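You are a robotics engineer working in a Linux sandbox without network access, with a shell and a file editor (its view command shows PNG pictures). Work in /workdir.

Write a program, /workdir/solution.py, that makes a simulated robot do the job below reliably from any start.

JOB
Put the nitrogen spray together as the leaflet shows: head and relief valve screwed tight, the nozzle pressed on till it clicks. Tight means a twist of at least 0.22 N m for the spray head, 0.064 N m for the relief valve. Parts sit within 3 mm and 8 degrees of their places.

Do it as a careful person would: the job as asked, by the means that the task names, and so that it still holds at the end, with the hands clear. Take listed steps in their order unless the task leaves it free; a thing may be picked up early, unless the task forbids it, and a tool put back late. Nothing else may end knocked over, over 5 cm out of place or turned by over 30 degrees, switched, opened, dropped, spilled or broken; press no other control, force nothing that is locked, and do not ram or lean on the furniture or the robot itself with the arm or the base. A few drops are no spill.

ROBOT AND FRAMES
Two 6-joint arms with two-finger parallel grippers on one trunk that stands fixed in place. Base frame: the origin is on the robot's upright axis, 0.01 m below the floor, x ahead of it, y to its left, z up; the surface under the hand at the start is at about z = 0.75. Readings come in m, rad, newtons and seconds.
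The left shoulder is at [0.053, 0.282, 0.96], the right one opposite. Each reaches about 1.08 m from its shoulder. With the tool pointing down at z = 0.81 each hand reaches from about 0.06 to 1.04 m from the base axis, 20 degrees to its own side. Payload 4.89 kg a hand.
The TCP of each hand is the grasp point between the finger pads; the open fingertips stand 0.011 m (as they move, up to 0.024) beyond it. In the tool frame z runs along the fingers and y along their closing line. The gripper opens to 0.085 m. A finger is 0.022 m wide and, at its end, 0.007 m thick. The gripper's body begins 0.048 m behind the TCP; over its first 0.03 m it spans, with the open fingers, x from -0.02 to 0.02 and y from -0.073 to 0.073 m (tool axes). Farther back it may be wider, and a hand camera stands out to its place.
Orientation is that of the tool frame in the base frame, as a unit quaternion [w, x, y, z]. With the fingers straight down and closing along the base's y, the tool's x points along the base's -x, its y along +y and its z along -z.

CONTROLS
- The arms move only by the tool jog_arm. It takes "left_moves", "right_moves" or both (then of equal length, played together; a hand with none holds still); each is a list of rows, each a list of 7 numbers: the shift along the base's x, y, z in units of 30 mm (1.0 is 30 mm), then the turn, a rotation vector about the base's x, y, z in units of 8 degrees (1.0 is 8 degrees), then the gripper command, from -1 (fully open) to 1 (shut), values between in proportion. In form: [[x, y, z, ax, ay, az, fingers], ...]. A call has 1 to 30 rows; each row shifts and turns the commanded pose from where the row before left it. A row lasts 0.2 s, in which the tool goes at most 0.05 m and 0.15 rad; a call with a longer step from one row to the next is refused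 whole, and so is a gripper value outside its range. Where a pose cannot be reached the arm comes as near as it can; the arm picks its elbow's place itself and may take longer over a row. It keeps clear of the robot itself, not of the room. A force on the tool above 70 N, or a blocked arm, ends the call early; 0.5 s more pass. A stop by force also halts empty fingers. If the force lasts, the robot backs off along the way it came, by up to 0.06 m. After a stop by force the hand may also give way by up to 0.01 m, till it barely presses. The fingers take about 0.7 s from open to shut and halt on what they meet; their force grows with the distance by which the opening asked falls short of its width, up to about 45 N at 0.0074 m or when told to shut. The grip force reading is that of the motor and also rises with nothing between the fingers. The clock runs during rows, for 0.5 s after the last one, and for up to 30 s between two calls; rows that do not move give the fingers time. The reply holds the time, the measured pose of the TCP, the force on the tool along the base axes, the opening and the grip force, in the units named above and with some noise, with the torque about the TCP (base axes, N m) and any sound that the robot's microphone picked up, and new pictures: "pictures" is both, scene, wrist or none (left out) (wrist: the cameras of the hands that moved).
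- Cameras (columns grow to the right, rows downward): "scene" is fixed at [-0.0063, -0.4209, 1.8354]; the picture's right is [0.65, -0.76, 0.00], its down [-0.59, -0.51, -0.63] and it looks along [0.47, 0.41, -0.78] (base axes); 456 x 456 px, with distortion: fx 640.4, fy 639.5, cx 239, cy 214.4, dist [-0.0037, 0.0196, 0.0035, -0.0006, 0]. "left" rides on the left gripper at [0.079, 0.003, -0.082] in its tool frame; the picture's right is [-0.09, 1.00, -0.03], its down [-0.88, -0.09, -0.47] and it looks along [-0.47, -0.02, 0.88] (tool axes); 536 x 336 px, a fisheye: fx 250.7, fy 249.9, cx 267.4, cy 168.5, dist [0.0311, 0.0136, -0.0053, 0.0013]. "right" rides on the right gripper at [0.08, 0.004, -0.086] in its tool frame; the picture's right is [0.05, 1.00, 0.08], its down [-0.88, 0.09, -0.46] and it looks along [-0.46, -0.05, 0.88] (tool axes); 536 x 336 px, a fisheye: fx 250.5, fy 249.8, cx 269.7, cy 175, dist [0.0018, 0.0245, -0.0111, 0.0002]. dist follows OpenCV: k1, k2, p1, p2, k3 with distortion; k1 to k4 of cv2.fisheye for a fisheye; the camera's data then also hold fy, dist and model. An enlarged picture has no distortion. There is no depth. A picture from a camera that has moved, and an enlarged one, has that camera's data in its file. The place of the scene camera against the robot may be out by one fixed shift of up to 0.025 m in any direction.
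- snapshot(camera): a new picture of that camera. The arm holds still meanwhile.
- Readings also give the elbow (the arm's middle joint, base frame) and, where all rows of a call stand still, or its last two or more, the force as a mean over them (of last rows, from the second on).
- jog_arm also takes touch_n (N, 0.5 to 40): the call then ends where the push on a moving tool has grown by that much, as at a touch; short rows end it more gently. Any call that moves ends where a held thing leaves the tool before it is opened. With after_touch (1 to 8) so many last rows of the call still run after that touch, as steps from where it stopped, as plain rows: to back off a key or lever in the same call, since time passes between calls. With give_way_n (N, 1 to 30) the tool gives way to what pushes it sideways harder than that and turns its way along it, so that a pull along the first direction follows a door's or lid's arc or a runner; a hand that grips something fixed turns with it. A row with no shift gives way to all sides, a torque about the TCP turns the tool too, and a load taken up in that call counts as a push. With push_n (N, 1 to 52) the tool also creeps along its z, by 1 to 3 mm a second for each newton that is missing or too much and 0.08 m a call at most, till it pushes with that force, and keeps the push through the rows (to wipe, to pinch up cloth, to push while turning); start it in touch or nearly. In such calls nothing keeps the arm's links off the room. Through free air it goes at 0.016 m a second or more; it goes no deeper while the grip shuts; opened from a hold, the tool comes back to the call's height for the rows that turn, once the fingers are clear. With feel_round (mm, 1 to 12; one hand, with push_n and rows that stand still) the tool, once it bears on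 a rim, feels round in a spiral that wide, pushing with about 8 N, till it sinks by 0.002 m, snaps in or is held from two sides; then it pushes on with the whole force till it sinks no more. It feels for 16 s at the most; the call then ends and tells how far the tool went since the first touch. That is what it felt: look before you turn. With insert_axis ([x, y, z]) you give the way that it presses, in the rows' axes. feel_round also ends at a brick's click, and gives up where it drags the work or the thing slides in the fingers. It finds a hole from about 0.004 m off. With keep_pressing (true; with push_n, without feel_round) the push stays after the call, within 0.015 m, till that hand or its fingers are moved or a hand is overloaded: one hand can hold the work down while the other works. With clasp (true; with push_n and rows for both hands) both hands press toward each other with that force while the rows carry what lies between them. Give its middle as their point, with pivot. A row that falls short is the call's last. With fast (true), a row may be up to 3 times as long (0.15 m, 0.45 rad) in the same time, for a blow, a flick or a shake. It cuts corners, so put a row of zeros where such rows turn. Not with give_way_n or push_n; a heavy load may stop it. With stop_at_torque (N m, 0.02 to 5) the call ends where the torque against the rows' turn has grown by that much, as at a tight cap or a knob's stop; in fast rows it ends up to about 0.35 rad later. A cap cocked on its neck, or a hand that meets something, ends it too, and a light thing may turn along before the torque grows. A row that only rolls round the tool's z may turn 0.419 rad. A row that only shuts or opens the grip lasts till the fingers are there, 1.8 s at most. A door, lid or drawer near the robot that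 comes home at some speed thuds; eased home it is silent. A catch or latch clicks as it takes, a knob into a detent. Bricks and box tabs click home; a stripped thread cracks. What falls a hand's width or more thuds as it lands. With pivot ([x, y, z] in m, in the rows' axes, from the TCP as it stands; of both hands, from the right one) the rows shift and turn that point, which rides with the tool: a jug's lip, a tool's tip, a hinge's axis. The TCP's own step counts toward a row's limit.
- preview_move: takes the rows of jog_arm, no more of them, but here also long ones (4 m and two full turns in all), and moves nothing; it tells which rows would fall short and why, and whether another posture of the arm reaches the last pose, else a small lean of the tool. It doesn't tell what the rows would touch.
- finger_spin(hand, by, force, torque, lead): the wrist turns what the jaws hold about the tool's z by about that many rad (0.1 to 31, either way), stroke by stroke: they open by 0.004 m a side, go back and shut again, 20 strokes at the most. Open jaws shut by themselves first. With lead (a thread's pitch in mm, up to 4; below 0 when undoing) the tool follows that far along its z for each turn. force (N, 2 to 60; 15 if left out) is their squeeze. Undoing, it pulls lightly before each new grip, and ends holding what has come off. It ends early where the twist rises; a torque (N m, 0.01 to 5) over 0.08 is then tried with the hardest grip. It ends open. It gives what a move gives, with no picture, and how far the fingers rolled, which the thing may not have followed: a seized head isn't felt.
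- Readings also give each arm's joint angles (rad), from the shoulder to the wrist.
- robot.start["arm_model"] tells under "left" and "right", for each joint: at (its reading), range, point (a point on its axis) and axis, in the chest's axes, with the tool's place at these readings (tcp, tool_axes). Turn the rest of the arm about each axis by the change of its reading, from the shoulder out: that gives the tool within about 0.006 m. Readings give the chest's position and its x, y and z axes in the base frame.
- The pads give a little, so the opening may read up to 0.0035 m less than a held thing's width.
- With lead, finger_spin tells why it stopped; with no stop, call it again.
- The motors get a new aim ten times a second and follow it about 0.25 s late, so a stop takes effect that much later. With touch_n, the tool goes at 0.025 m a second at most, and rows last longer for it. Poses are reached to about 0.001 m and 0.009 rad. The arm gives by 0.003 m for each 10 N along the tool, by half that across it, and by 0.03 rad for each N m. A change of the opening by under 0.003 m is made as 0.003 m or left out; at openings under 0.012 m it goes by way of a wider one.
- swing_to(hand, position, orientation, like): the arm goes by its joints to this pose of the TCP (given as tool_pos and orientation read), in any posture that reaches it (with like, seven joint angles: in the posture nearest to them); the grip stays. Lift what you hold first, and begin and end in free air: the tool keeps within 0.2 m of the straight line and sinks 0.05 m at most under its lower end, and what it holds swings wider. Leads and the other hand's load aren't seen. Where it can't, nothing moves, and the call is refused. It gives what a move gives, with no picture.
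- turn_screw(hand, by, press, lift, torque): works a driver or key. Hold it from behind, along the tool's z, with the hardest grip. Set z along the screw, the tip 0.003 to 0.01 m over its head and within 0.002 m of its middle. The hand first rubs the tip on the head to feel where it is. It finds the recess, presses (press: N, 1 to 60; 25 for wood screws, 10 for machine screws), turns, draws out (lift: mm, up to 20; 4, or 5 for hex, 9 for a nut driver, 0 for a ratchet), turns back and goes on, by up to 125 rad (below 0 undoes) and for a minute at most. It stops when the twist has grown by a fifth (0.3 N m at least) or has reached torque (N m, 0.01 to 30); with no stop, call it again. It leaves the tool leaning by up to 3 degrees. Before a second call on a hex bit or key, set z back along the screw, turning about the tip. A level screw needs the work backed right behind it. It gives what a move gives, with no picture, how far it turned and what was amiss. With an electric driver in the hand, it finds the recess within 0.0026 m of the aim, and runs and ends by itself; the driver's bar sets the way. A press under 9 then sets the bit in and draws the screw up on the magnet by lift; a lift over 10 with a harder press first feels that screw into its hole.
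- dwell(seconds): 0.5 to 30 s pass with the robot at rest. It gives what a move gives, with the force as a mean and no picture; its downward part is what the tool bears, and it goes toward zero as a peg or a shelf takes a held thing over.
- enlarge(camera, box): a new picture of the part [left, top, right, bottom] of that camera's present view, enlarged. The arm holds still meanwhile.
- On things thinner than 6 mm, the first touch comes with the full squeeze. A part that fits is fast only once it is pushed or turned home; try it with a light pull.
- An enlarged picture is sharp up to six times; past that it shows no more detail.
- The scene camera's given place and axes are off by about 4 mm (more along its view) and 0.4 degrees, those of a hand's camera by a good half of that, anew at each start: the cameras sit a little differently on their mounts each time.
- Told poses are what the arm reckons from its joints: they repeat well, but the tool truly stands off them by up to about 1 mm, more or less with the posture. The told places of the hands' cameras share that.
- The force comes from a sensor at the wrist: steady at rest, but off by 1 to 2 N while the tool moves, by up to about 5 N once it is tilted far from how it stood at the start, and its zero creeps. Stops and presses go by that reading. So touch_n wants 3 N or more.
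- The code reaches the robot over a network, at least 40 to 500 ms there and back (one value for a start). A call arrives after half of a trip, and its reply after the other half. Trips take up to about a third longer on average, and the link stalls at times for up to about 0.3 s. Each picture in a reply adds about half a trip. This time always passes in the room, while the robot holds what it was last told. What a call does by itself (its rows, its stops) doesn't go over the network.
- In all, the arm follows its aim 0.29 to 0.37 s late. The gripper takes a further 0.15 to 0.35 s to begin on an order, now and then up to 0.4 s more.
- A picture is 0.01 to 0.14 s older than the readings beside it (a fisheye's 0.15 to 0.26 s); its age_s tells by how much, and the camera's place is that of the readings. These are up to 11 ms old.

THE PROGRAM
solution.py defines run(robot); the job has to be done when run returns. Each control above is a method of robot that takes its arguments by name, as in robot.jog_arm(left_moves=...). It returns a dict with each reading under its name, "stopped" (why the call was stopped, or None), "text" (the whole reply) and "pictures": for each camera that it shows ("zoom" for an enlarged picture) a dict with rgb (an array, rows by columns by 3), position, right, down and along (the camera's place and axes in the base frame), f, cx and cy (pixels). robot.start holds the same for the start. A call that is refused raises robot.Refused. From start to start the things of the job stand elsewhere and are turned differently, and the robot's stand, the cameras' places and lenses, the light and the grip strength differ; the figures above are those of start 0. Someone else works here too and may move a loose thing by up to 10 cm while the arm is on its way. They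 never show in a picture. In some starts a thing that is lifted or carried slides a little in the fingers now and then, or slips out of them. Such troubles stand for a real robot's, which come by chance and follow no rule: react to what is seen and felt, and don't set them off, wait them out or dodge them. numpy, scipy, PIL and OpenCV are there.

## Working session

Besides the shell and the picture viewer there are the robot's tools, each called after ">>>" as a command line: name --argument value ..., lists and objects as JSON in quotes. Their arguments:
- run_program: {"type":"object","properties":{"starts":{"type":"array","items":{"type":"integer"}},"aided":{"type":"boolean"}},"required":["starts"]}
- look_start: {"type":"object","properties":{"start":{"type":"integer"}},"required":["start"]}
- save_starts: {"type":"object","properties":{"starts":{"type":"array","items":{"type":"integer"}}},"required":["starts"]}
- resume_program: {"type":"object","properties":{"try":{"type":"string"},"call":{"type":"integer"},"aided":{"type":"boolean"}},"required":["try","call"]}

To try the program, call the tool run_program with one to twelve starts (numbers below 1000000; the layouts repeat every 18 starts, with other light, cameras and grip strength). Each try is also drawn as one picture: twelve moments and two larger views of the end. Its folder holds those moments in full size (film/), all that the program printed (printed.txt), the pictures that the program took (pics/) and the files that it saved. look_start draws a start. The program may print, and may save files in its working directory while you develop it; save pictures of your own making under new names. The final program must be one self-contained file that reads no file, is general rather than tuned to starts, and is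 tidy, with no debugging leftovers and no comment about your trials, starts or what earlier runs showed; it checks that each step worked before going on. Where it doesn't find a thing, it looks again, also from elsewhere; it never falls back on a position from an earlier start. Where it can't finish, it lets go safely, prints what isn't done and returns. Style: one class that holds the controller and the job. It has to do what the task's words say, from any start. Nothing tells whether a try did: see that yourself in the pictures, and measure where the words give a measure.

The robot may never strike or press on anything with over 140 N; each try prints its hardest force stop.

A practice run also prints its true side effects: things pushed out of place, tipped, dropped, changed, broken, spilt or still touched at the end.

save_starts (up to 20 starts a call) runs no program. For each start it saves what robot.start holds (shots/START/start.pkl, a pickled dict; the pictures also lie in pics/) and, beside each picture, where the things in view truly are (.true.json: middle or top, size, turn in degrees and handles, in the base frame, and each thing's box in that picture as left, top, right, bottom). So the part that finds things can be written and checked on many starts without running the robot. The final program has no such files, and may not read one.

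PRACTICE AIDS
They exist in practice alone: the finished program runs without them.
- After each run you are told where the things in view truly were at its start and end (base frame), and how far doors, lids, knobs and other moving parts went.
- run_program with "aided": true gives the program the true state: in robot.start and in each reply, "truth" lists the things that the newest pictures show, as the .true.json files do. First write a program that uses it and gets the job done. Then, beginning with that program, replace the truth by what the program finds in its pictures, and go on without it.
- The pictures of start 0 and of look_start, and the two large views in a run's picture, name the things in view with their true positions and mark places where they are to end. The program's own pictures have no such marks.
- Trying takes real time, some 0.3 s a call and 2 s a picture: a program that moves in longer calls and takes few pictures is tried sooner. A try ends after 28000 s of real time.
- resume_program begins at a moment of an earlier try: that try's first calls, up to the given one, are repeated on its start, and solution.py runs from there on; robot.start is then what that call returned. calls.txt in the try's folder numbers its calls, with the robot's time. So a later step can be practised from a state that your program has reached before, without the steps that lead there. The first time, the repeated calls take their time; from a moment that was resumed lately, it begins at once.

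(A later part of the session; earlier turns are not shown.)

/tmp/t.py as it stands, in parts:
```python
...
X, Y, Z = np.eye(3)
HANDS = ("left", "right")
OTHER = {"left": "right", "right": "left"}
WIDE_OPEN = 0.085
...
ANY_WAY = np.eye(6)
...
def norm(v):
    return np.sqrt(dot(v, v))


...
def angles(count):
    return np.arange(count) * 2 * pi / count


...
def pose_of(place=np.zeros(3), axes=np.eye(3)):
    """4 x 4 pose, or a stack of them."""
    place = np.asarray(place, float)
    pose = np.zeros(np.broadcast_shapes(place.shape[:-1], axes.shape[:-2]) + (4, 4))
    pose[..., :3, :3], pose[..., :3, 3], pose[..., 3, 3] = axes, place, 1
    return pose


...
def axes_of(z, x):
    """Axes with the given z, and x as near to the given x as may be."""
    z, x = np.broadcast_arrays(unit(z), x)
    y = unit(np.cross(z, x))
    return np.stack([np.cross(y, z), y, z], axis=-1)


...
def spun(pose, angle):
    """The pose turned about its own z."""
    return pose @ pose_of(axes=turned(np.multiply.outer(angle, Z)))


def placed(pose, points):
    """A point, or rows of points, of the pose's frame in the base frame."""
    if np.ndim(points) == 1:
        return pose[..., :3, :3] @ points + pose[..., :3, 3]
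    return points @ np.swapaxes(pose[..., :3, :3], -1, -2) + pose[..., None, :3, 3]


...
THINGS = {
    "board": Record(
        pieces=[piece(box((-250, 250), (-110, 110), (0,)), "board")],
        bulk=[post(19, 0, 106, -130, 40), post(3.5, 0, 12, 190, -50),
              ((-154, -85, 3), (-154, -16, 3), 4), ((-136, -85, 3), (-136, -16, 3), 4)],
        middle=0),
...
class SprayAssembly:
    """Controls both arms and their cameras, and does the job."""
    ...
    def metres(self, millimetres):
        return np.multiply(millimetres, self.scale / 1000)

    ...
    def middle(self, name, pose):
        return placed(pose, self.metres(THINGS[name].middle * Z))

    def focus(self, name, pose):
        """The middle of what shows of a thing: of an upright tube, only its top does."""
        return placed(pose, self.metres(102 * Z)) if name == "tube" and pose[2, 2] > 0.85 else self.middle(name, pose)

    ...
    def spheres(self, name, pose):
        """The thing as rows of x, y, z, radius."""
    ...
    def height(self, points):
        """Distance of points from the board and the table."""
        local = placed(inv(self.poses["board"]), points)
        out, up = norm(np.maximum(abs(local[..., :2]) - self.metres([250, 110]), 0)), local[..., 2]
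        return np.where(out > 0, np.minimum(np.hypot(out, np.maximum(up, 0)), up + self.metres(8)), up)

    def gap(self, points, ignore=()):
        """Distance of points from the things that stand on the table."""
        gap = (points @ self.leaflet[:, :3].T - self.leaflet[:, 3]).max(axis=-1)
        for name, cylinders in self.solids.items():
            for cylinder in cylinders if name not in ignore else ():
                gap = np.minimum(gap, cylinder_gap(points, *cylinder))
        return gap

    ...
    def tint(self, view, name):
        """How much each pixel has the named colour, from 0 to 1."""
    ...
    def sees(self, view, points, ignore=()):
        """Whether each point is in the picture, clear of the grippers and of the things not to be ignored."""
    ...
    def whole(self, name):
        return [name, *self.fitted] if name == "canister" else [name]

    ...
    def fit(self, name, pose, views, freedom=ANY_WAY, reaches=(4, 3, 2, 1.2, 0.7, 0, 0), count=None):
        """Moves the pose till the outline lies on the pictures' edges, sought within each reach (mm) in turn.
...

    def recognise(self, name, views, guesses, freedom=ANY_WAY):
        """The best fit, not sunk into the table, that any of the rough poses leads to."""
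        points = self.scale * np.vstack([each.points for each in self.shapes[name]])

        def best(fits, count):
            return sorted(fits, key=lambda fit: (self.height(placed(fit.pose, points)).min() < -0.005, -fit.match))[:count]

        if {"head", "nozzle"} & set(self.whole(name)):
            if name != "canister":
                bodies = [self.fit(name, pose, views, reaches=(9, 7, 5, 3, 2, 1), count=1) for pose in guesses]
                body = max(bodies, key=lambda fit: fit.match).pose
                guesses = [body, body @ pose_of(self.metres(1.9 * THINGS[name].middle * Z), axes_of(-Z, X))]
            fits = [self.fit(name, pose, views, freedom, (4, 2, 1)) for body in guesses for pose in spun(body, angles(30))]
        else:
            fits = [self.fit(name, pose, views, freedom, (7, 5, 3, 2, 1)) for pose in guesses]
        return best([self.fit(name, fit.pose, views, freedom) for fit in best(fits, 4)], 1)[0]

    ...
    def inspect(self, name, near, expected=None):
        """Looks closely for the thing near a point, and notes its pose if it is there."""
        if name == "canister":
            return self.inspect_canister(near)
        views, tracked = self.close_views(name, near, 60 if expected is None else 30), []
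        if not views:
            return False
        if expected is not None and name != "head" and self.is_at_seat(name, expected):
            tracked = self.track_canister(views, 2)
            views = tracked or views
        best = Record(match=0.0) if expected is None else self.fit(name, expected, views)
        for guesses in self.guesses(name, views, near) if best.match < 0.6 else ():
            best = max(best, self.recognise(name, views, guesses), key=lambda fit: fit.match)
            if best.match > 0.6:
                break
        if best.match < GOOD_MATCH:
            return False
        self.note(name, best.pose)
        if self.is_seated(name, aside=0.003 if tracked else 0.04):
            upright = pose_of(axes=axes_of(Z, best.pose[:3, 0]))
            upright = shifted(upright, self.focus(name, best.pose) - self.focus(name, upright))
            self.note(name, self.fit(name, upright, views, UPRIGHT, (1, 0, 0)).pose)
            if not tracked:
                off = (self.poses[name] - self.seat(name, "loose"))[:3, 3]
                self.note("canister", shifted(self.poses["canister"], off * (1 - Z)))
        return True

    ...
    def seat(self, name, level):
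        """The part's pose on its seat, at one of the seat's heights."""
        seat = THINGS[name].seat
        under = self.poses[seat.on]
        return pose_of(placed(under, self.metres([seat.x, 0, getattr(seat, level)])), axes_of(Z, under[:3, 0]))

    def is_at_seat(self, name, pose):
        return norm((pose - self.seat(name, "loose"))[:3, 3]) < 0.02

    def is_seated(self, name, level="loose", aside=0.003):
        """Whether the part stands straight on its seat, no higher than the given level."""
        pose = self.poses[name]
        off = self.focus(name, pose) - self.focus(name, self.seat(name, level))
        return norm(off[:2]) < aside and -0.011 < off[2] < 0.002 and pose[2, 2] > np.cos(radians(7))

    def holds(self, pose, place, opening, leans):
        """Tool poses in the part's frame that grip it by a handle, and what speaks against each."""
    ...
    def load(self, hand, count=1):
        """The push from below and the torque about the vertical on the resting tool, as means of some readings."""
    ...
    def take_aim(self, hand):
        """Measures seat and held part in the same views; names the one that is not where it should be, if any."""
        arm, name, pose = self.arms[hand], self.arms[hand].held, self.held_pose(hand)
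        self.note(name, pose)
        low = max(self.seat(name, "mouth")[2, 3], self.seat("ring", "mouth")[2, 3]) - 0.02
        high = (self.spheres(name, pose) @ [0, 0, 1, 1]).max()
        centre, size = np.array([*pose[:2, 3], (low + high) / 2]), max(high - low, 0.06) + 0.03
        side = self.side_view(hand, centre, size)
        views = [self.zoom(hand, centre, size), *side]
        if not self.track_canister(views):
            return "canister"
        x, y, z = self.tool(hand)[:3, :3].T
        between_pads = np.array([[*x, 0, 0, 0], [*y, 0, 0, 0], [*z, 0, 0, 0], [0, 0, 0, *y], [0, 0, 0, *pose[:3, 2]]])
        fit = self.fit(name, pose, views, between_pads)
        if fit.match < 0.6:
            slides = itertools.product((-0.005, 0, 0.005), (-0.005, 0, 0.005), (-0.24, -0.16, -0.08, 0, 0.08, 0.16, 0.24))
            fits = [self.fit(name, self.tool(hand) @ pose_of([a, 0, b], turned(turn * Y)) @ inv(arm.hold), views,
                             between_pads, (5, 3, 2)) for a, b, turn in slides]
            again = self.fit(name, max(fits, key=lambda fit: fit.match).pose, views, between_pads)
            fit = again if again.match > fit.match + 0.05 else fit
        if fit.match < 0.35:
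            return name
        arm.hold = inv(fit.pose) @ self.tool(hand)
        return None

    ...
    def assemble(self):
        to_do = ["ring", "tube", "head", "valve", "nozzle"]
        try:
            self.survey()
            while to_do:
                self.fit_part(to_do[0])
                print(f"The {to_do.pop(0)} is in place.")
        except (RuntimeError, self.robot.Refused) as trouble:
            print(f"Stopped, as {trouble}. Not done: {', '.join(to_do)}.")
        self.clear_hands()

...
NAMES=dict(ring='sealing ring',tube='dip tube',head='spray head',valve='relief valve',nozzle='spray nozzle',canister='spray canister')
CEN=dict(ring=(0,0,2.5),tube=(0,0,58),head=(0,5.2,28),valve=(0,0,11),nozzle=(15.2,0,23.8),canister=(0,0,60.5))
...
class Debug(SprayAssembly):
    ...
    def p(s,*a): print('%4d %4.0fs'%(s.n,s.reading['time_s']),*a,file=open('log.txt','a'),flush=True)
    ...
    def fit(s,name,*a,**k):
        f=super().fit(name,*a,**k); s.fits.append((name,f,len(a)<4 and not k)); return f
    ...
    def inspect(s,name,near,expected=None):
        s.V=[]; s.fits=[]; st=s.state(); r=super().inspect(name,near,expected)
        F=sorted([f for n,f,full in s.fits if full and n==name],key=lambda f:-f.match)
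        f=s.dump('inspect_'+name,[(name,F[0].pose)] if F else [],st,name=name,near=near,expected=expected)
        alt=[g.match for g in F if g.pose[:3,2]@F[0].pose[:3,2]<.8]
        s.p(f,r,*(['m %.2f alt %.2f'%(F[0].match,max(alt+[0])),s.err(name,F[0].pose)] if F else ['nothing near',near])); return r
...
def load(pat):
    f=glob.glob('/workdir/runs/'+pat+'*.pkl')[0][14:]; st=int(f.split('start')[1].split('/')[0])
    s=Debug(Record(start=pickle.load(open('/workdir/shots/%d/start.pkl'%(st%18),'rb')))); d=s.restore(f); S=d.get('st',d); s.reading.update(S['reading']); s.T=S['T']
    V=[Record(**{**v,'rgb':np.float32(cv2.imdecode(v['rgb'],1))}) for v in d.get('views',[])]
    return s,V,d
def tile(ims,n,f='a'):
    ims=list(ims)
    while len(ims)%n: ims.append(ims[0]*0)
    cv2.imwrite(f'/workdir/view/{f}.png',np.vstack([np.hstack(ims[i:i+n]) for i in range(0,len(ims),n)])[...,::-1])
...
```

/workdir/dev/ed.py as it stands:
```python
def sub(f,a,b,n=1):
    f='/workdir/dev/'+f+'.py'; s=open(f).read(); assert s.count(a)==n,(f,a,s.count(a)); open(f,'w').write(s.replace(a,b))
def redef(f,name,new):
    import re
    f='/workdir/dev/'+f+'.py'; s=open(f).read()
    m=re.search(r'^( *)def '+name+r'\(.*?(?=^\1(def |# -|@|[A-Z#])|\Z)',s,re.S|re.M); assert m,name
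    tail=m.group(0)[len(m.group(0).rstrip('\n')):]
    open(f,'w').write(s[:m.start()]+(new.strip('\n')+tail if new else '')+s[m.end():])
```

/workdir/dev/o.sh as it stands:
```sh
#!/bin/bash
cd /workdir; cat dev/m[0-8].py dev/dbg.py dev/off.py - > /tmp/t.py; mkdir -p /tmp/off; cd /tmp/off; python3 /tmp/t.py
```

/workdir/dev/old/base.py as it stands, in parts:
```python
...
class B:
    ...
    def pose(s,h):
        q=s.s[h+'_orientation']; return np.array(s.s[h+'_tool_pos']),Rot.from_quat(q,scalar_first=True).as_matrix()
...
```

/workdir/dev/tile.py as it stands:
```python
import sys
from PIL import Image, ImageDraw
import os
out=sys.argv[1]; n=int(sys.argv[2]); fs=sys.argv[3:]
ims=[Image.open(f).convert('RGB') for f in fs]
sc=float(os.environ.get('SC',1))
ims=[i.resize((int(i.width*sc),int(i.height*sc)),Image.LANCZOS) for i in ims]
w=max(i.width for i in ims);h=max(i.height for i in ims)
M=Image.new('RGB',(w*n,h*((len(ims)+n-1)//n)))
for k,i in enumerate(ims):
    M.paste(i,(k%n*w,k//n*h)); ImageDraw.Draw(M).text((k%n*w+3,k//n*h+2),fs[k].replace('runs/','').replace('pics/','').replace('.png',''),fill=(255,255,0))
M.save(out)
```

```bash
cd /workdir; grep -E "tighten|  run|HOME|press|snap|MOUNTED" runs/030_start0/log.txt | cut -c1-330 | sed -E 's/([0-9]+)\.[0-9]:/\1:/g'
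```

```text
 104  232s MOUNTED ring [1.0 0.7 0.0] cpu 10
 135  300s MOUNTED tube [0.3 -1.0 1.0] cpu 11
 160  350s MOUNTED head [0.0 0.0 -2.3] cpu 12
 169  377s   run left False 170 of 170 z 168.1 [0.3 -0.5 -1.5] F [-1.1, -0.8, 15.6] T [-0.05, -0.01, 0.03] w 0.0534
 178  407s   run left False 179 of 180 z 166.9 [0.9 -0.7 -1.4] F [-0.3, 2.0, 16.1] T [0.57, 0.02, 0.01] w 0.0534
 187  435s   run left False 175 of 175 z 166.8 [0.4 -0.6 -1.5] F [-2.6, 1.9, 16.3] T [0.05, 0.23, 0.01] w 0.0534
 195  457s   run left True 68 of 180 z 166.0 [1.0 0.4 -0.6] F [-0.4, -0.1, 0.6] T [0.02, -0.04, -0.05] w 0.0534
 267  538s   tighten 0.26666666666666666 zero 0.000 -0:6 0:20 1:26 2:34 2:21 2:14 2:9 2:7 3:39 3:24 3:14 3:11 3:6 4:37 4:24 4:16 4:12 4:8 4:37 5:23 5:15 5:10 5:8 5:36 6:25 6:14 6:10 6:8 6:44 7:32 7:19 7:11 7:10 7:40 8:25 8:13 8:10 8:5 8:39 9:23 9:1
 348  625s   tighten 0.25666666666666665 zero 0.010 -0:6 0:30 0:17 0:8 0:8 0:5 1:30 1:14 1:7 1:7 1:4 2:34 2:20 2:10 2:8 2:5 3:32 3:18 3:12 3:8 3:7 4:34 4:21 4:12 4:8 4:6 5:34 5:21 5:13 5:10 5:6 5:40 6:23 6:13 6:9 6:5 7:41 7:22 7:16 7:10 7:7 8:34 
 429  713s   tighten 0.31166666666666665 zero 0.008 -0:0 0:32 0:18 0:10 0:8 0:6 1:37 1:22 1:15 1:9 1:4 2:34 2:21 2:14 2:12 2:6 2:39 3:24 3:14 3:10 3:8 3:45 4:31 4:19 4:13 4:9 4:37 5:21 5:13 5:9 5:7 5:48 6:29 6:20 6:13 6:10 6:36 7:22 7:12 7:10 7:4 7
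 439  732s HOME head True [0.0 0.0 -1.2] -157.0
 470  795s MOUNTED valve [0.1 -0.1 -0.3] cpu 15
 480  833s   run left False 324 of 325 z 189.4 [0.7 -0.3 -1.2] F [0.0, -0.3, 7.3] T [-0.12, -0.13, 0.02] w 0.0175
 491  876s   run left False 325 of 325 z 188.5 [0.7 -0.4 -1.0] F [-1.6, 0.0, 7.9] T [-0.03, -0.04, 0.0] w 0.0175
 503  915s   run left False 325 of 325 z 187.4 [0.4 -0.4 -0.9] F [-0.1, 0.7, 7.1] T [-0.12, 0.0, 0.01] w 0.0175
 512  940s   run left True 88 of 325 z 186.6 [0.1 -0.2 0.0] F [-0.4, -0.1, 0.2] T [-0.08, 0.05, -0.05] w 0.0175
 540  975s   tighten 0.015 zero 0.022 0:-4 2:2 3:6 5:2 8:-1 10:-7 12:-5 14:-1 16:2 17:3 19:4 21:4 24:6 25:6 28:6 28:-0 28:-1 F [-1.4, -0.1, 19.6] [0.8 -0.8 -3.9]
 553  992s   run left True 1 of 325 z 186.4 [0.3 -0.5 0.0] F [-0.8, -0.3, -0.3] T [-0.09, -0.08, -0.05] w 0.0175
 597 1040s   tighten 0.05 zero 0.010 -0:3 2:4 3:9 5:8 7:11 7:6 7:3 7:5 7:4 9:16 9:7 9:5 9:4 9:2 11:12 11:6 12:4 12:2 12:3 13:8 15:11 16:4 16:2 16:3 16:2 17:7 19:4 21:3 24:1 26:-1 28:7 28:5 28:3 F [-0.6, -0.9, 20.6] [1.4 -0.5 -5.2]
 642 1091s   tighten 0.125 zero -0.015 -0:3 1:10 3:13 3:8 3:8 3:8 3:8 5:12 5:8 5:8 5:8 5:4 7:12 7:3 7:2 7:3 7:1 9:16 9:8 9:4 9:6 9:4 11:10 13:10 15:6 17:4 19:1 21:0 23:-1 25:4 27:16 27:12 27:8 F [-0.5, -0.2, 20.9] [1.0 -1.0 -6.0]
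 652 1106s HOME valve True [-0.0 0.2 0.6] 57.6
 683 1168s MOUNTED nozzle [0.1 0.6 -1.3] cpu 19
 683 1168s press: off -1
 692 1185s TEXT ['heard: snap']
 695 1192s pressed True
 701 1201s HOME nozzle True [-0.2 0.0 0.1] -1.0
```

```bash
cd /workdir && grep -E "TEXT|STOP" runs/030_start*/log.txt | cut -c10-170 | head -30; echo; tail -22 runs/030_start2/log.txt | cut -c1-170; echo; tail -12 runs/030_start6/log.txt | cut -c1-170
```

```text
start0/log.txt: 692 1185s TEXT ['heard: snap']
start1/log.txt: 116  264s STOP stopped in row 22 (left hand): the held thing left the tool; the commanded pose is now the measured one
start1/log.txt: 116  264s TEXT ['heard: thud']
start1/log.txt: 183  407s STOP stopped in row 6 (left hand): the held thing left the tool; the commanded pose is now the measured one
start1/log.txt: 908 1575s STOP stopped in row 18 (left hand): the force on the tool passed its limit at 81 N (the readings are from after the
start1/log.txt: 909 1581s STOP stopped in row 26 (left hand): the force on the tool passed its limit at 79 N (the readings are from after the
start1/log.txt:1015 1800s TEXT ['heard: snap']
start3/log.txt: 902 1808s TEXT ['heard: snap']

 118  274s 11_inspect_tube True m 0.51 alt 0.29 at [0.66  0.134 0.759] ax [-0.4   0.76  0.52] err [0.5 -0.7 -0.0] tilt 55
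 128  298s 12_pick_tube True right tilt 48 cam -0.7 open 30 m 0.71 moved [-0.3 0.0 0.0] w 0.012 38.9
 133  309s 13_aim_tube None can [0.82, 0.97, 0.86] [-0.0 0.4] part [0.78] [-1.7 -0.7 0.2] 4.0deg
 142  324s   touch tube [0.2 -0.8 10.6]
 147  332s 14_aim_tube None can [0.84, 0.97, 0.84] [-0.1 0.3] part [0.77] [0.3 1.3 1.3] 20.5deg
 156  351s   touch tube [0.7 -0.4 1.3]
 165  370s 15_inspect_tube True m 0.80 alt 0.00 at [0.738 0.085 0.776] ax [ 0.02 -0.01  1.  ] err [-0.6 0.3 0.3] tilt 0
 165  370s MOUNTED tube [0.3 0.3 0.6] cpu 13
 165  370s DONE tube
 171  384s 16_inspect_head True m 0.66 alt 0.35 at [0.734 0.086 0.749] ax [ 0.22 -0.07  0.97] err [112.1 -148.3 -5.8] tilt 0
 177  395s 17_inspect_head True m 0.50 alt 0.41 at [0.733 0.085 0.75 ] ax [ 0.22 -0.08  0.97] err [111.4 -148.7 -4.9] tilt 0
 183  407s 18_inspect_head True m 0.48 alt 0.41 at [0.731 0.072 0.772] ax [ 0.5   0.6  -0.63] err [111.2 -149.5 -27.6] tilt 0
 189  418s 19_inspect_head True m 0.67 alt 0.42 at [0.737 0.077 0.75 ] ax [0.09 0.21 0.97] err [112.8 -151.0 -5.4] tilt 0
 195  432s 20_inspect_head True m 0.43 alt 0.00 at [0.739 0.077 0.749] ax [0.05 0.21 0.98] err [114.1 -151.2 -5.8] tilt 0
 201  442s 21_inspect_head False m 0.41 alt 0.27 at [0.741 0.077 0.749] ax [-0.02  0.22  0.98] err [114.8 -150.4 -6.3] tilt 0
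 215  475s overview 6 22_overview
 222  492s 23_inspect_head True m 0.84 alt 0.00 at [0.627 0.232 0.755] ax [ 0. -0.  1.] err [0.1 -0.2 1.1] tilt 0
 229  508s 24_pick_head True left tilt 90 cam -0.0 open 69 m 0.78 moved [0.5 -0.2 0.0] w 0.0525 38.3
 234  518s 25_aim_head None can [0.75, 0.8, 0.85] [0.3 -0.2] part [0.75] [-0.2 -0.2 1.0] 1.3deg
 242  531s   touch head [-0.5 0.0 -0.4]
 251  549s 26_inspect_head True m 0.75 alt 0.00 at [0.74  0.083 0.862] ax [0. 0. 1.] err [0.1 -0.3 0.4] tilt 0
 252  553s END cpu 25

  93  211s   touch ring [-0.0 -0.0 14.6]
 102  229s 09_inspect_ring True m 0.85 alt 0.00 at [0.692 0.003 0.851] ax [0.01 0.   1.  ] err [-0.2 0.7 -1.1] tilt 0
 102  229s MOUNTED ring [-0.2 -1.2 -0.1] cpu 10
 102  229s DONE ring
 109  251s 10_inspect_tube True m 0.52 alt 0.34 at [ 0.948 -0.063  0.756] ax [ 0.15 -0.87  0.47] err [128.0 -138.1 24.1] tilt 88
 115  263s 11_inspect_tube True m 0.51 alt 0.40 at [ 0.953 -0.07   0.746] ax [ 0.09 -0.82  0.56] err [130.0 -142.9 18.9] tilt 88
 121  276s 12_inspect_tube True m 0.47 alt 0.44 at [ 0.95  -0.078  0.736] ax [ 0.13 -0.74  0.66] err [128.4 -146.7 13.6] tilt 88
 127  289s 13_inspect_tube True m 0.47 alt 0.45 at [ 0.939 -0.085  0.727] ax [ 0.24 -0.67  0.7 ] err [124.0 -149.8 7.9] tilt 88
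 133  299s 14_inspect_tube True m 0.57 alt 0.26 at [ 0.936 -0.09   0.723] ax [ 0.28 -0.63  0.73] err [122.7 -152.2 5.1] tilt 88
 139  311s 15_inspect_tube True m 0.56 alt 0.45 at [ 0.934 -0.096  0.717] ax [ 0.29 -0.57  0.77] err [121.7 -155.1 1.4] tilt 88
 145  324s 16_inspect_tube True m 0.57 alt 0.51 at [ 0.939 -0.1    0.712] ax [ 0.23 -0.53  0.82] err [123.8 -156.5 -0.9] tilt 88
 146  329s END cpu 21
```

```bash
cd /workdir && head -17 runs/030_start2/log.txt | cut -c1-150; echo; head -9 runs/030_start6/log.txt | cut -c1-150; SC=0.6 python3 dev/tile.py view/a.png 2 runs/030_start2/02_inspect_head.jpg runs/030_start2/11_inspect_tube.jpg runs/030_start6/0?_inspect_tube.jpg runs/030_start2/1[34]_aim_tube.jpg
```

```text
  18   33s overview 6 01_overview
  29   66s cal right [0.7399 0.0838 0.8672 0.9354] [-0.1 0.8 0.2] [0.0 -1.0 3.5]
  41  109s cal left [0.7399 0.0831 0.8669 0.9358] [-0.1 0.1 -0.1] [-1.3 -2.6 1.7]
  47  120s 02_inspect_head True m 0.66 alt 0.26 at [0.725 0.085 0.775] ax [ 0.79 -0.04 -0.61] err [116.1 -88.6 -17.3] tilt 0
  53  133s 03_inspect_nozzle True m 0.81 alt 0.00 at [0.871 0.189 0.753] ax [-0.87  0.5  -0.03] err [0.3 -0.7 -0.8] tilt 90
  59  145s 04_inspect_valve True m 0.80 alt 0.57 at [0.786 0.367 0.756] ax [-0.3  -0.95 -0.03] err [0.3 -0.6 0.4] tilt 92
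  66  163s 05_inspect_tube True m 0.90 alt 0.53 at [ 0.639 -0.093  0.757] ax [-0.88  0.47  0.04] err [0.2 0.7 -0.3] tilt 88
  72  174s 06_inspect_ring True m 0.96 alt 0.00 at [ 0.76  -0.053  0.762] ax [-0.  0.  1.] err [-0.2 -0.3 -0.1] tilt 0
  79  188s 07_pick_ring True right tilt 90 cam -0.0 open 28 m 0.95 moved [0.1 0.1 0.0] w 0.0101 38.8
  84  199s 08_aim_ring None can [0.6, 0.57, 1.0] [0.2 -0.4] part [0.96] [-0.6 -0.2 -0.2] 1.0deg
  90  209s   touch ring [-0.2 -0.1 14.9]
  99  228s 09_inspect_ring True m 0.90 alt 0.00 at [0.739 0.082 0.852] ax [ 0.02 -0.    1.  ] err [-0.3 0.3 -0.8] tilt 0
  99  228s MOUNTED ring [-1.1 -0.9 0.0] cpu 10
  99  228s DONE ring
 107  248s 10_pick_tube True right tilt -0 cam -1.0 open 23 m 0.96 moved [0.2 0.3 0.0] w 0.0053 36.5
 109  254s   touch tube [-70.8 44.0 16.2]
 111  257s put down tube [0.669  0.1272 0.7916]

  18   32s overview 6 01_overview
  30   63s cal right [0.6915 0.0037 0.8658 0.9351] [-0.5 0.7 -0.2] [-0.8 1.5 -1.7]
  42  104s cal left [0.6923 0.0034 0.8654 0.9487] [0.3 0.4 -0.6] [-1.0 -1.0 3.0]
  48  117s 02_inspect_head True m 0.79 alt 0.00 at [0.764 0.1   0.754] ax [-0. -0.  1.] err [-0.3 1.2 0.5] tilt 0
  55  136s 03_inspect_nozzle True m 0.75 alt 0.00 at [ 0.639 -0.18   0.753] ax [-0.64  0.77 -0.01] err [-1.2 0.4 0.0] tilt 90
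  61  147s 04_inspect_valve True m 0.74 alt 0.43 at [ 0.711 -0.043  0.763] ax [-0.53 -0.85 -0.07] err [-0.4 -0.3 -0.1] tilt 92
  67  160s 05_inspect_tube True m 0.52 alt 0.16 at [ 0.944 -0.058  0.769] ax [ 0.18 -0.92  0.34] err [126.3 -136.3 29.6] tilt 88
  74  177s 06_inspect_ring True m 0.75 alt 0.00 at [0.648 0.137 0.762] ax [ 0.   -0.01  1.  ] err [-0.6 1.4 1.4] tilt 0
  81  190s 07_pick_ring True left tilt 90 cam -0.0 open 28 m 0.98 moved [0.3 -0.4 0.0] w 0.0099 40.7
```

View /workdir/view/a.png

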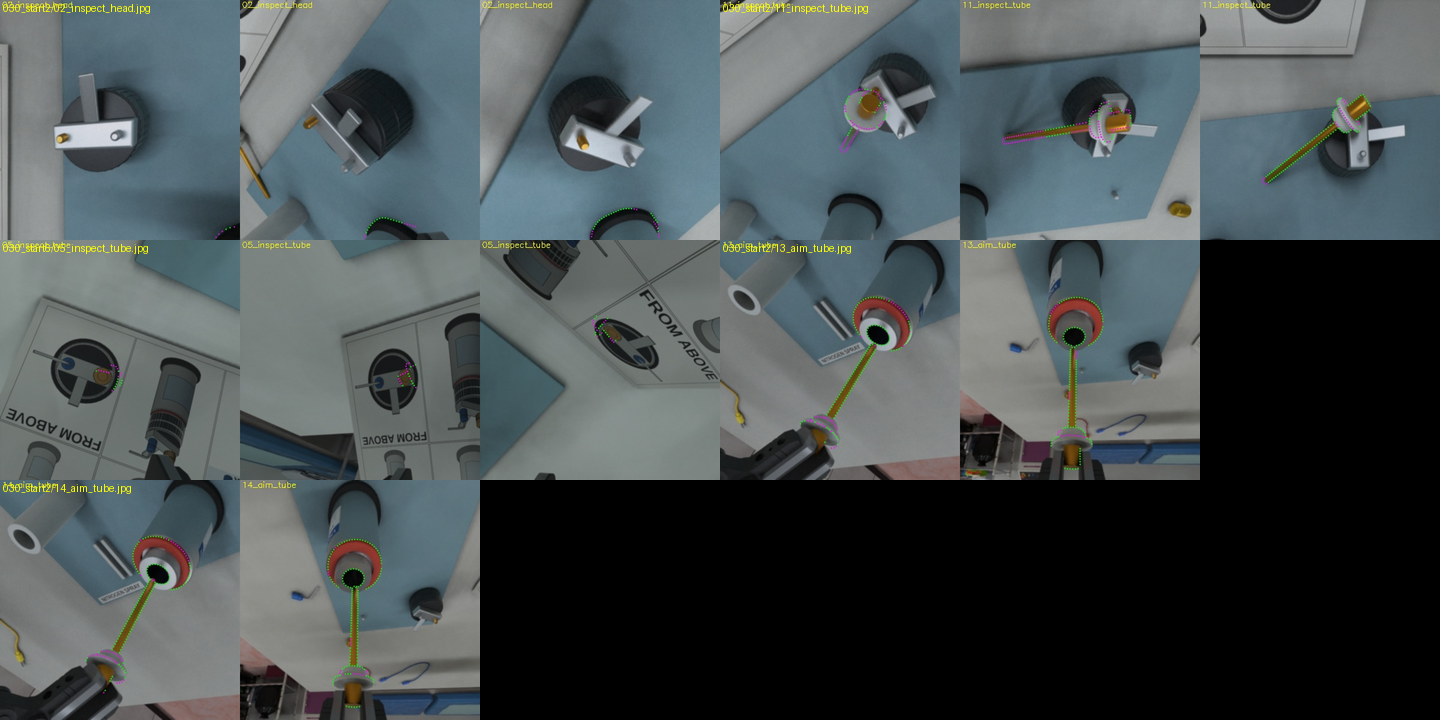

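```bash
cd /workdir/dev && python3 - <<'E'
from ed import *
sub('m0','''HANDS = ("left", "right")
''','''PARTS = ("ring", "tube", "head", "valve", "nozzle")  # in the leaflet's order
HANDS = ("left", "right")
''')
redef('m2','recognise','''
    def belief(self, name, views, fit):
        """A fit's match; less if the part would be mostly out of sight, none if it would stand inside something."""
        if name == "canister" or self.is_at_seat(name, fit.pose):
            return fit.match
        points, radii = np.hsplit(self.spheres(name, fit.pose), [3])
        seen = np.mean([self.sees(view, points, [name]) for view in views])
        room = np.minimum(self.height(points), self.gap(points, PARTS)) - radii[:, 0]
        return fit.match * min(seen / 0.65, 1) * (room.min() > -0.005)

    def recognise(self, name, views, guesses, freedom=ANY_WAY):
        """The most believable fit that any of the rough poses leads to."""
        def best(fits, count):
            fits = [Record(pose=fit.pose, match=self.belief(name, views, fit)) for fit in fits]
            return sorted(fits, key=lambda fit: -fit.match)[:count]

        if name in ("head", "nozzle"):
            over = pose_of(self.metres(1.9 * THINGS[name].middle * Z), axes_of(-Z, X))
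            bodies = [self.fit(name, pose, views, reaches=(9, 7, 5, 3, 2, 1), count=1) for pose in guesses]
            body = best(bodies + [Record(pose=fit.pose @ over, match=fit.match) for fit in bodies], 1)[0].pose
            guesses = [body, body @ over]
        if {"head", "nozzle"} & set(self.whole(name)):
            fits = [self.fit(name, pose, views, freedom, (4, 2, 1)) for body in guesses for pose in spun(body, angles(30))]
        else:
            fits = [self.fit(name, pose, views, freedom, (7, 5, 3, 2, 1)) for pose in guesses]
        return best([self.fit(name, fit.pose, views, freedom) for fit in best(fits, 4)], 1)[0]
''')
sub('m2','''            body = best(bodies + [Record(pose=fit.pose @ over, match=fit.match) for fit in bodies], 1)[0].pose
''','''            start = self.middle(name, guesses[0])
            body = max(bodies, key=lambda fit: fit.match - (norm(self.middle(name, fit.pose) - start) > 0.025)).pose
''')
sub('m2','''            over = pose_of(self.metres(1.9 * THINGS[name].middle * Z), axes_of(-Z, X))
''','')
sub('m2','guesses = [body, body @ over]','guesses = [body, body @ pose_of(self.metres(1.9 * THINGS[name].middle * Z), axes_of(-Z, X))]')
sub('m3','''        best = Record(match=0.0) if expected is None else self.fit(name, expected, views)
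''','''        best = Record(match=0.0)
        if expected is not None:
            best = self.fit(name, expected, views)
            best.match = self.belief(name, views, best)
''')
sub('m4','''        return norm((pose - self.seat(name, "loose"))[:3, 3]) < 0.02
''','''        return (THINGS[name].seat.on in self.whole("canister")
                and norm(self.focus(name, pose) - self.focus(name, self.seat(name, "loose"))) < 0.035)
''')
sub('m4','''        pose = self.poses[name]
        off = self.focus(name, pose) - self.focus(name, self.seat(name, level))
''','''        pose = self.poses[name]
        if not self.is_at_seat(name, pose):
            return False
        off = self.focus(name, pose) - self.focus(name, self.seat(name, level))
''')
sub('m4','[0, 0, 0, *y], [0, 0, 0, *pose[:3, 2]]])','''[0, 0, 0, *y],
                                 [0, 0, 0, *pose[:3, 2] * (name in ("head", "nozzle"))]])''')
sub('m5','to_do = ["ring", "tube", "head", "valve", "nozzle"]','to_do = list(PARTS)')
E
cat > chk.py <<'E'
import multiprocessing as mp
def one(g):
    f=g[14:-4]; s,V,d=load(f); s.close_views=lambda *a:V[-3:] if len(V)>1 else []; n=d['name']; t=time.time()
    r=SprayAssembly.inspect(s,n,d['near'],d['expected']); T=s.T.get(NAMES[n])
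    e=norm(placed(s.poses[n],s.metres(CEN[n]))-T['centre'])*1000 if r and T else -1
    old=[l for l in open(g.rsplit('/',1)[0]+'/log.txt') if f.split('/')[1] in l][0].split()
    return f,bool(r),old[3],round(e,1),round(max([x.match for k,x,full in s.fits if full and k==n]+[0]),2),round(time.time()-t,1)
def check(pat):
    with mp.Pool(8) as p: R=p.map(one,sorted(glob.glob('/workdir/runs/'+pat)))
    print(len(R),'cases'); [print(r) for r in R if not r[1] or r[2]!='True' or r[4]<.6 or (r[3]>3 and int(r[0].split('/')[1][:2])<7)]
E
(cat chk.py; echo "check('030_*/*inspect*.pkl'); print(one('/workdir/runs/030_start2/02_inspect_head.pkl'))") | OMP_NUM_THREADS=1 ./o.sh 2>&1 | tail -30; nproc
```

```text
88 cases
('030_start1/11_inspect_tube', False, 'False', -1, np.float64(0.09), 0.3)
('030_start2/02_inspect_head', False, 'True', -1, np.float64(0.36), 10.3)
('030_start2/16_inspect_head', False, 'True', -1, np.float64(0.22), 6.2)
('030_start2/17_inspect_head', False, 'True', -1, np.float64(0.17), 7.2)
('030_start2/18_inspect_head', False, 'True', -1, np.float64(0.2), 6.8)
('030_start2/19_inspect_head', False, 'True', -1, np.float64(0.25), 6.4)
('030_start2/20_inspect_head', False, 'True', -1, np.float64(0.0), 0.3)
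('030_start2/21_inspect_head', False, 'False', -1, np.float64(0.11), 7.0)
('030_start6/05_inspect_tube', False, 'True', -1, np.float64(0.28), 1.5)
('030_start6/10_inspect_tube', False, 'True', -1, np.float64(0.31), 1.7)
('030_start6/11_inspect_tube', False, 'True', -1, np.float64(0.42), 1.1)
('030_start6/12_inspect_tube', False, 'True', -1, np.float64(0.34), 0.6)
('030_start6/13_inspect_tube', False, 'True', -1, np.float64(0.52), 2.5)
('030_start6/14_inspect_tube', False, 'True', -1, np.float64(0.51), 0.6)
('030_start6/15_inspect_tube', False, 'True', -1, np.float64(0.41), 0.6)
('030_start6/16_inspect_tube', False, 'True', -1, np.float64(0.44), 1.5)
('030_start2/02_inspect_head', False, 'True', -1, np.float64(0.36), 2.3)
2
```

```bash
cd /workdir && grep -v -E "_track|tighten|  run" runs/030_start1/log.txt | sed -n '9,200p' | cut -c1-165
```

```text
  79  190s 07_pick_ring True left tilt 90 cam -0.0 open 28 m 0.90 moved [-0.3 0.1 0.0] w 0.01 41.1
  84  200s 08_aim_ring None can [0.69, 0.51, 1.0] [0.2 0.1] part [0.9] [0.8 -0.7 -0.0] 1.7deg
  93  214s   touch ring [0.3 -0.4 14.3]
 102  230s 09_inspect_ring True m 0.87 alt 0.00 at [0.623 0.008 0.84 ] ax [-0.01 -0.    1.  ] err [0.4 -0.1 0.7] tilt 0
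 102  230s MOUNTED ring [-0.9 0.3 0.1] cpu 10
 102  230s DONE ring
 115  259s 10_pick_tube True left tilt 48 cam -0.7 open 30 m 0.93 moved [-1.8 -0.6 0.0] w 0.0124 40.7
 116  264s STOP stopped in row 22 (left hand): the held thing left the tool; the commanded pose is now the measured one
 116  264s TEXT ['heard: thud']
 118  267s put down tube [0.6353 0.1374 0.9149]
 124  277s 11_inspect_tube False m 0.10 alt 0.00 at [0.635 0.141 0.915] ax [ 0.38 -0.02  0.92] err [-67.8 42.2 215.2] tilt 83
 137  304s overview 6 12_overview
 144  324s 13_inspect_tube True m 0.93 alt 0.57 at [0.685 0.062 0.743] ax [0.73 0.67 0.13] err [0.8 1.0 -0.2] tilt 83
 153  344s 14_pick_tube True left tilt 24 cam -0.9 open 30 m 0.95 moved [-0.2 -0.3 0.0] w 0.0124 40.6
 158  356s 15_aim_tube None can [0.81, 0.96, 0.95] [-0.8 -0.0] part [0.87] [0.4 -0.4 0.3] 2.1deg
 167  373s   touch tube [-0.2 -0.6 0.5]
 176  393s 16_inspect_tube True m 0.85 alt 0.00 at [0.624 0.009 0.763] ax [-0.   -0.01  1.  ] err [0.9 0.3 1.2] tilt 0
 176  393s MOUNTED tube [-0.7 0.2 0.7] cpu 13
 176  393s DONE tube
 183  407s STOP stopped in row 6 (left hand): the held thing left the tool; the commanded pose is now the measured one
 185  411s 17_pick_head False left tilt 90 cam -0.0 open 70 m 0.75 moved [0.1 -0.4 0.0] w 0.07 0.1
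 192  431s 18_inspect_head True m 0.72 alt 0.00 at [ 0.733 -0.029  0.741] ax [-0.01  0.    1.  ] err [0.3 0.2 0.9] tilt 0
 195  438s 19_pick_head False right tilt 90 cam -0.0 open 70 m 0.14 moved [-0.7 6.2 0.0] w 0.0704 0.0
 201  450s 20_inspect_head True m 0.77 alt 0.00 at [ 0.705 -0.091  0.741] ax [0.01 0.01 1.  ] err [0.8 0.1 0.2] tilt 0
 208  463s 21_pick_head True right tilt 90 cam -0.0 open 70 m 0.78 moved [-0.4 -0.0 0.0] w 0.0524 40.3
 214  477s 22_aim_head None can [0.82, 0.76, 0.89] [-0.3 0.2] part [0.65] [0.7 0.5 -0.3] 3.0deg
 223  492s   touch head [0.2 -0.0 -1.2]
 232  509s 23_inspect_head True m 0.73 alt 0.00 at [0.624 0.009 0.85 ] ax [0. 0. 1.] err [-0.1 0.1 0.5] tilt 0
 232  509s MOUNTED head [0.0 0.0 -1.3] cpu 16
 518  910s 31_inspect_head True m 0.74 alt 0.00 at [0.628 0.011 0.845] ax [0. 0. 1.] err [0.2 0.7 0.9] tilt 0
 518  910s HOME head True [0.0 0.0 -0.8] 40.1
 518  910s   TRUE canister [0.628, 0.011, 0.798] yaw -125.0 tilt 0 [0.741, 0.855]| head [0.631, 0.014, 0.871] yaw -42.0 tilt 0 [0.845, 0.898]|
 518  910s DONE head
 528  930s 32_pick_valve True left tilt -40 cam -0.8 open 35 m 0.68 moved [0.5 -0.3 0.0] w 0.0172 30.8
 530  940s   touch valve [104.3 -57.1 -140.7]
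 532  943s put down valve [ 0.7196 -0.0346  0.7511]
 540  966s 33_inspect_valve True m 0.78 alt 0.00 at [ 0.718 -0.034  0.75 ] ax [ 0.51  0.86 -0.04] err [0.7 0.8 0.3] tilt 92
 548  988s 34_pick_valve True left tilt 35 cam -0.8 open 35 m 0.73 moved [-0.3 0.0 0.0] w 0.0168 40.8
 553 1001s 35_aim_valve None can [0.6, 0.66, 0.72] [0.5 -0.3] part [0.84] [-1.0 -1.3 2.1] 2.8deg
 557 1008s   touch valve [-0.2 -0.0 0.9]
 566 1027s 36_inspect_valve True m 0.77 alt 0.00 at [0.613 0.023 0.893] ax [ 0.01 -0.02  1.  ] err [0.4 0.0 1.2] tilt 0
 566 1027s MOUNTED valve [0.0 0.2 1.0] cpu 21
 871 1486s 47_inspect_valve True m 0.85 alt 0.00 at [0.624 0.025 0.889] ax [0.01 0.   1.  ] err [0.9 0.4 0.6] tilt 0
 871 1486s HOME valve True [0.1 0.1 0.5] 26.8
 871 1486s   TRUE canister [0.631, 0.01, 0.798] yaw -145.0 tilt 0 [0.741, 0.855]| head [0.635, 0.012, 0.871] yaw -64.0 tilt 0 [0.845, 0.898]| valve [0.623, 0.025, 0.
 871 1486s DONE valve
 879 1505s 48_pick_nozzle True right tilt 48 cam -0.7 open 30 m 0.75 moved [2.9 -1.7 0.0] w 0.012 40.8
 884 1517s 49_aim_nozzle None can [0.55, 0.77, 0.72] [-0.1 0.1] part [0.51, 0.66] [0.2 -0.6 11.2] 8.4deg
 890 1529s   touch nozzle [0.5 1.1 -1.8]
 899 1546s 50_inspect_nozzle True m 0.77 alt 0.39 at [ 0.639 -0.004  0.912] ax [-0.04 -0.04 -1.  ] err [6.9 16.0 -29.2] tilt 4
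 907 1570s 51_pick_nozzle True left tilt -45 cam -0.7 open 30 m 0.70 moved [0.5 0.3 0.0] w 0.0124 41.1
 908 1575s STOP stopped in row 18 (left hand): the force on the tool passed its limit at 81 N (the readings are from after the
 909 1581s STOP stopped in row 26 (left hand): the force on the tool passed its limit at 79 N (the readings are from after the
 911 1588s   no touch nozzle [21.4 -88.5 -129.3]
 913 1591s put down nozzle [ 0.6597 -0.0939  0.7656]
 920 1609s 52_inspect_nozzle True m 0.74 alt 0.00 at [ 0.667 -0.106  0.746] ax [-0.98  0.18  0.  ] err [1.2 0.5 -0.8] tilt 90
 926 1624s   lower False [-1.3 0.0 3.9] [0.4, -0.2, -0.2]
 928 1627s 53_pick_nozzle False right tilt 35 cam -0.8 open 30 m 0.73 moved [-0.1 -0.1 0.0] w 0.03 0.0
 934 1636s 54_inspect_nozzle True m 0.69 alt 0.00 at [ 0.666 -0.106  0.747] ax [-0.98  0.21 -0.01] err [0.1 0.5 -0.5] tilt 90
 942 1650s 55_pick_nozzle True right tilt 24 cam -0.9 open 30 m 0.78 moved [0.7 0.2 0.0] w 0.012 40.0
 947 1663s 56_aim_nozzle canister can [0.12, 0.31, 0.05] [0.0 0.0] part [] [0.1 -0.1 0.0] 0.0deg
 968 1706s overview 6 57_overview
 974 1716s 58_inspect_canister True m 0.71 alt 0.00 at [ 0.665 -0.046  0.741] ax [0. 0. 1.] err [0.3 0.7 0.2] tilt 0
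 979 1730s 59_aim_nozzle None can [0.65, 0.69, 0.81] [0.4 -0.1] part [0.72] [-0.5 -0.2 0.1] 6.4deg
 988 1744s   touch nozzle [-0.5 -0.4 2.8]
 996 1755s   touch nozzle [0.7 -0.2 -0.5]
1005 1774s 60_inspect_nozzle True m 0.76 alt 0.00 at [ 0.674 -0.061  0.895] ax [ 0.03 -0.04  1.  ] err [-0.0 0.5 0.2] tilt 3
1005 1774s MOUNTED nozzle [0.3 -0.1 -0.4] cpu 38
1005 1774s press: off 92
1015 1800s TEXT ['heard: snap']
1018 1805s pressed True
1024 1814s 62_inspect_nozzle True m 0.78 alt 0.00 at [ 0.675 -0.061  0.888] ax [ 0.01 -0.01  1.  ] err [0.3 0.7 -0.3] tilt 1
1024 1814s HOME nozzle True [-0.2 0.1 -0.5] 1.2
1024 1814s   TRUE canister [0.666, -0.047, 0.798] yaw -140.0 tilt 0 [0.741, 0.855]| head [0.67, -0.044, 0.871] yaw -58.0 tilt 0 [0.845, 0.898]| nozzle [0.682, -0.074
1024 1814s DONE nozzle
1025 1819s END cpu 38
```

```bash
cd /workdir && SC=0.9 python3 dev/tile.py view/a.png 1 runs/030_start1/49_aim_nozzle.jpg runs/030_start1/50_inspect_nozzle.jpg; cd dev; ./o.sh <<'E'
s,V,d=load('030_start2/02'); print(d['near'],s.T['spray head']['centre'],s.floor)
for G in s.guesses('head',V,d['near']): print(s.middle('head',G[0]))
s1,V1,d1=load('030_start6/02')
tile([cv2.resize(np.uint8(255*a.tint(v,'dark')),(300,300))[...,None].repeat(3,2) for a,W in ((s,V),(s1,V1)) for v in W],3,'b')
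E
```

```text
[0.6347 0.1601 0.7735] [0.632, 0.172, 0.78] 0.7538273087429544
[0.6369 0.1809 0.7642]
[0.7071 0.0988 0.7681]
```

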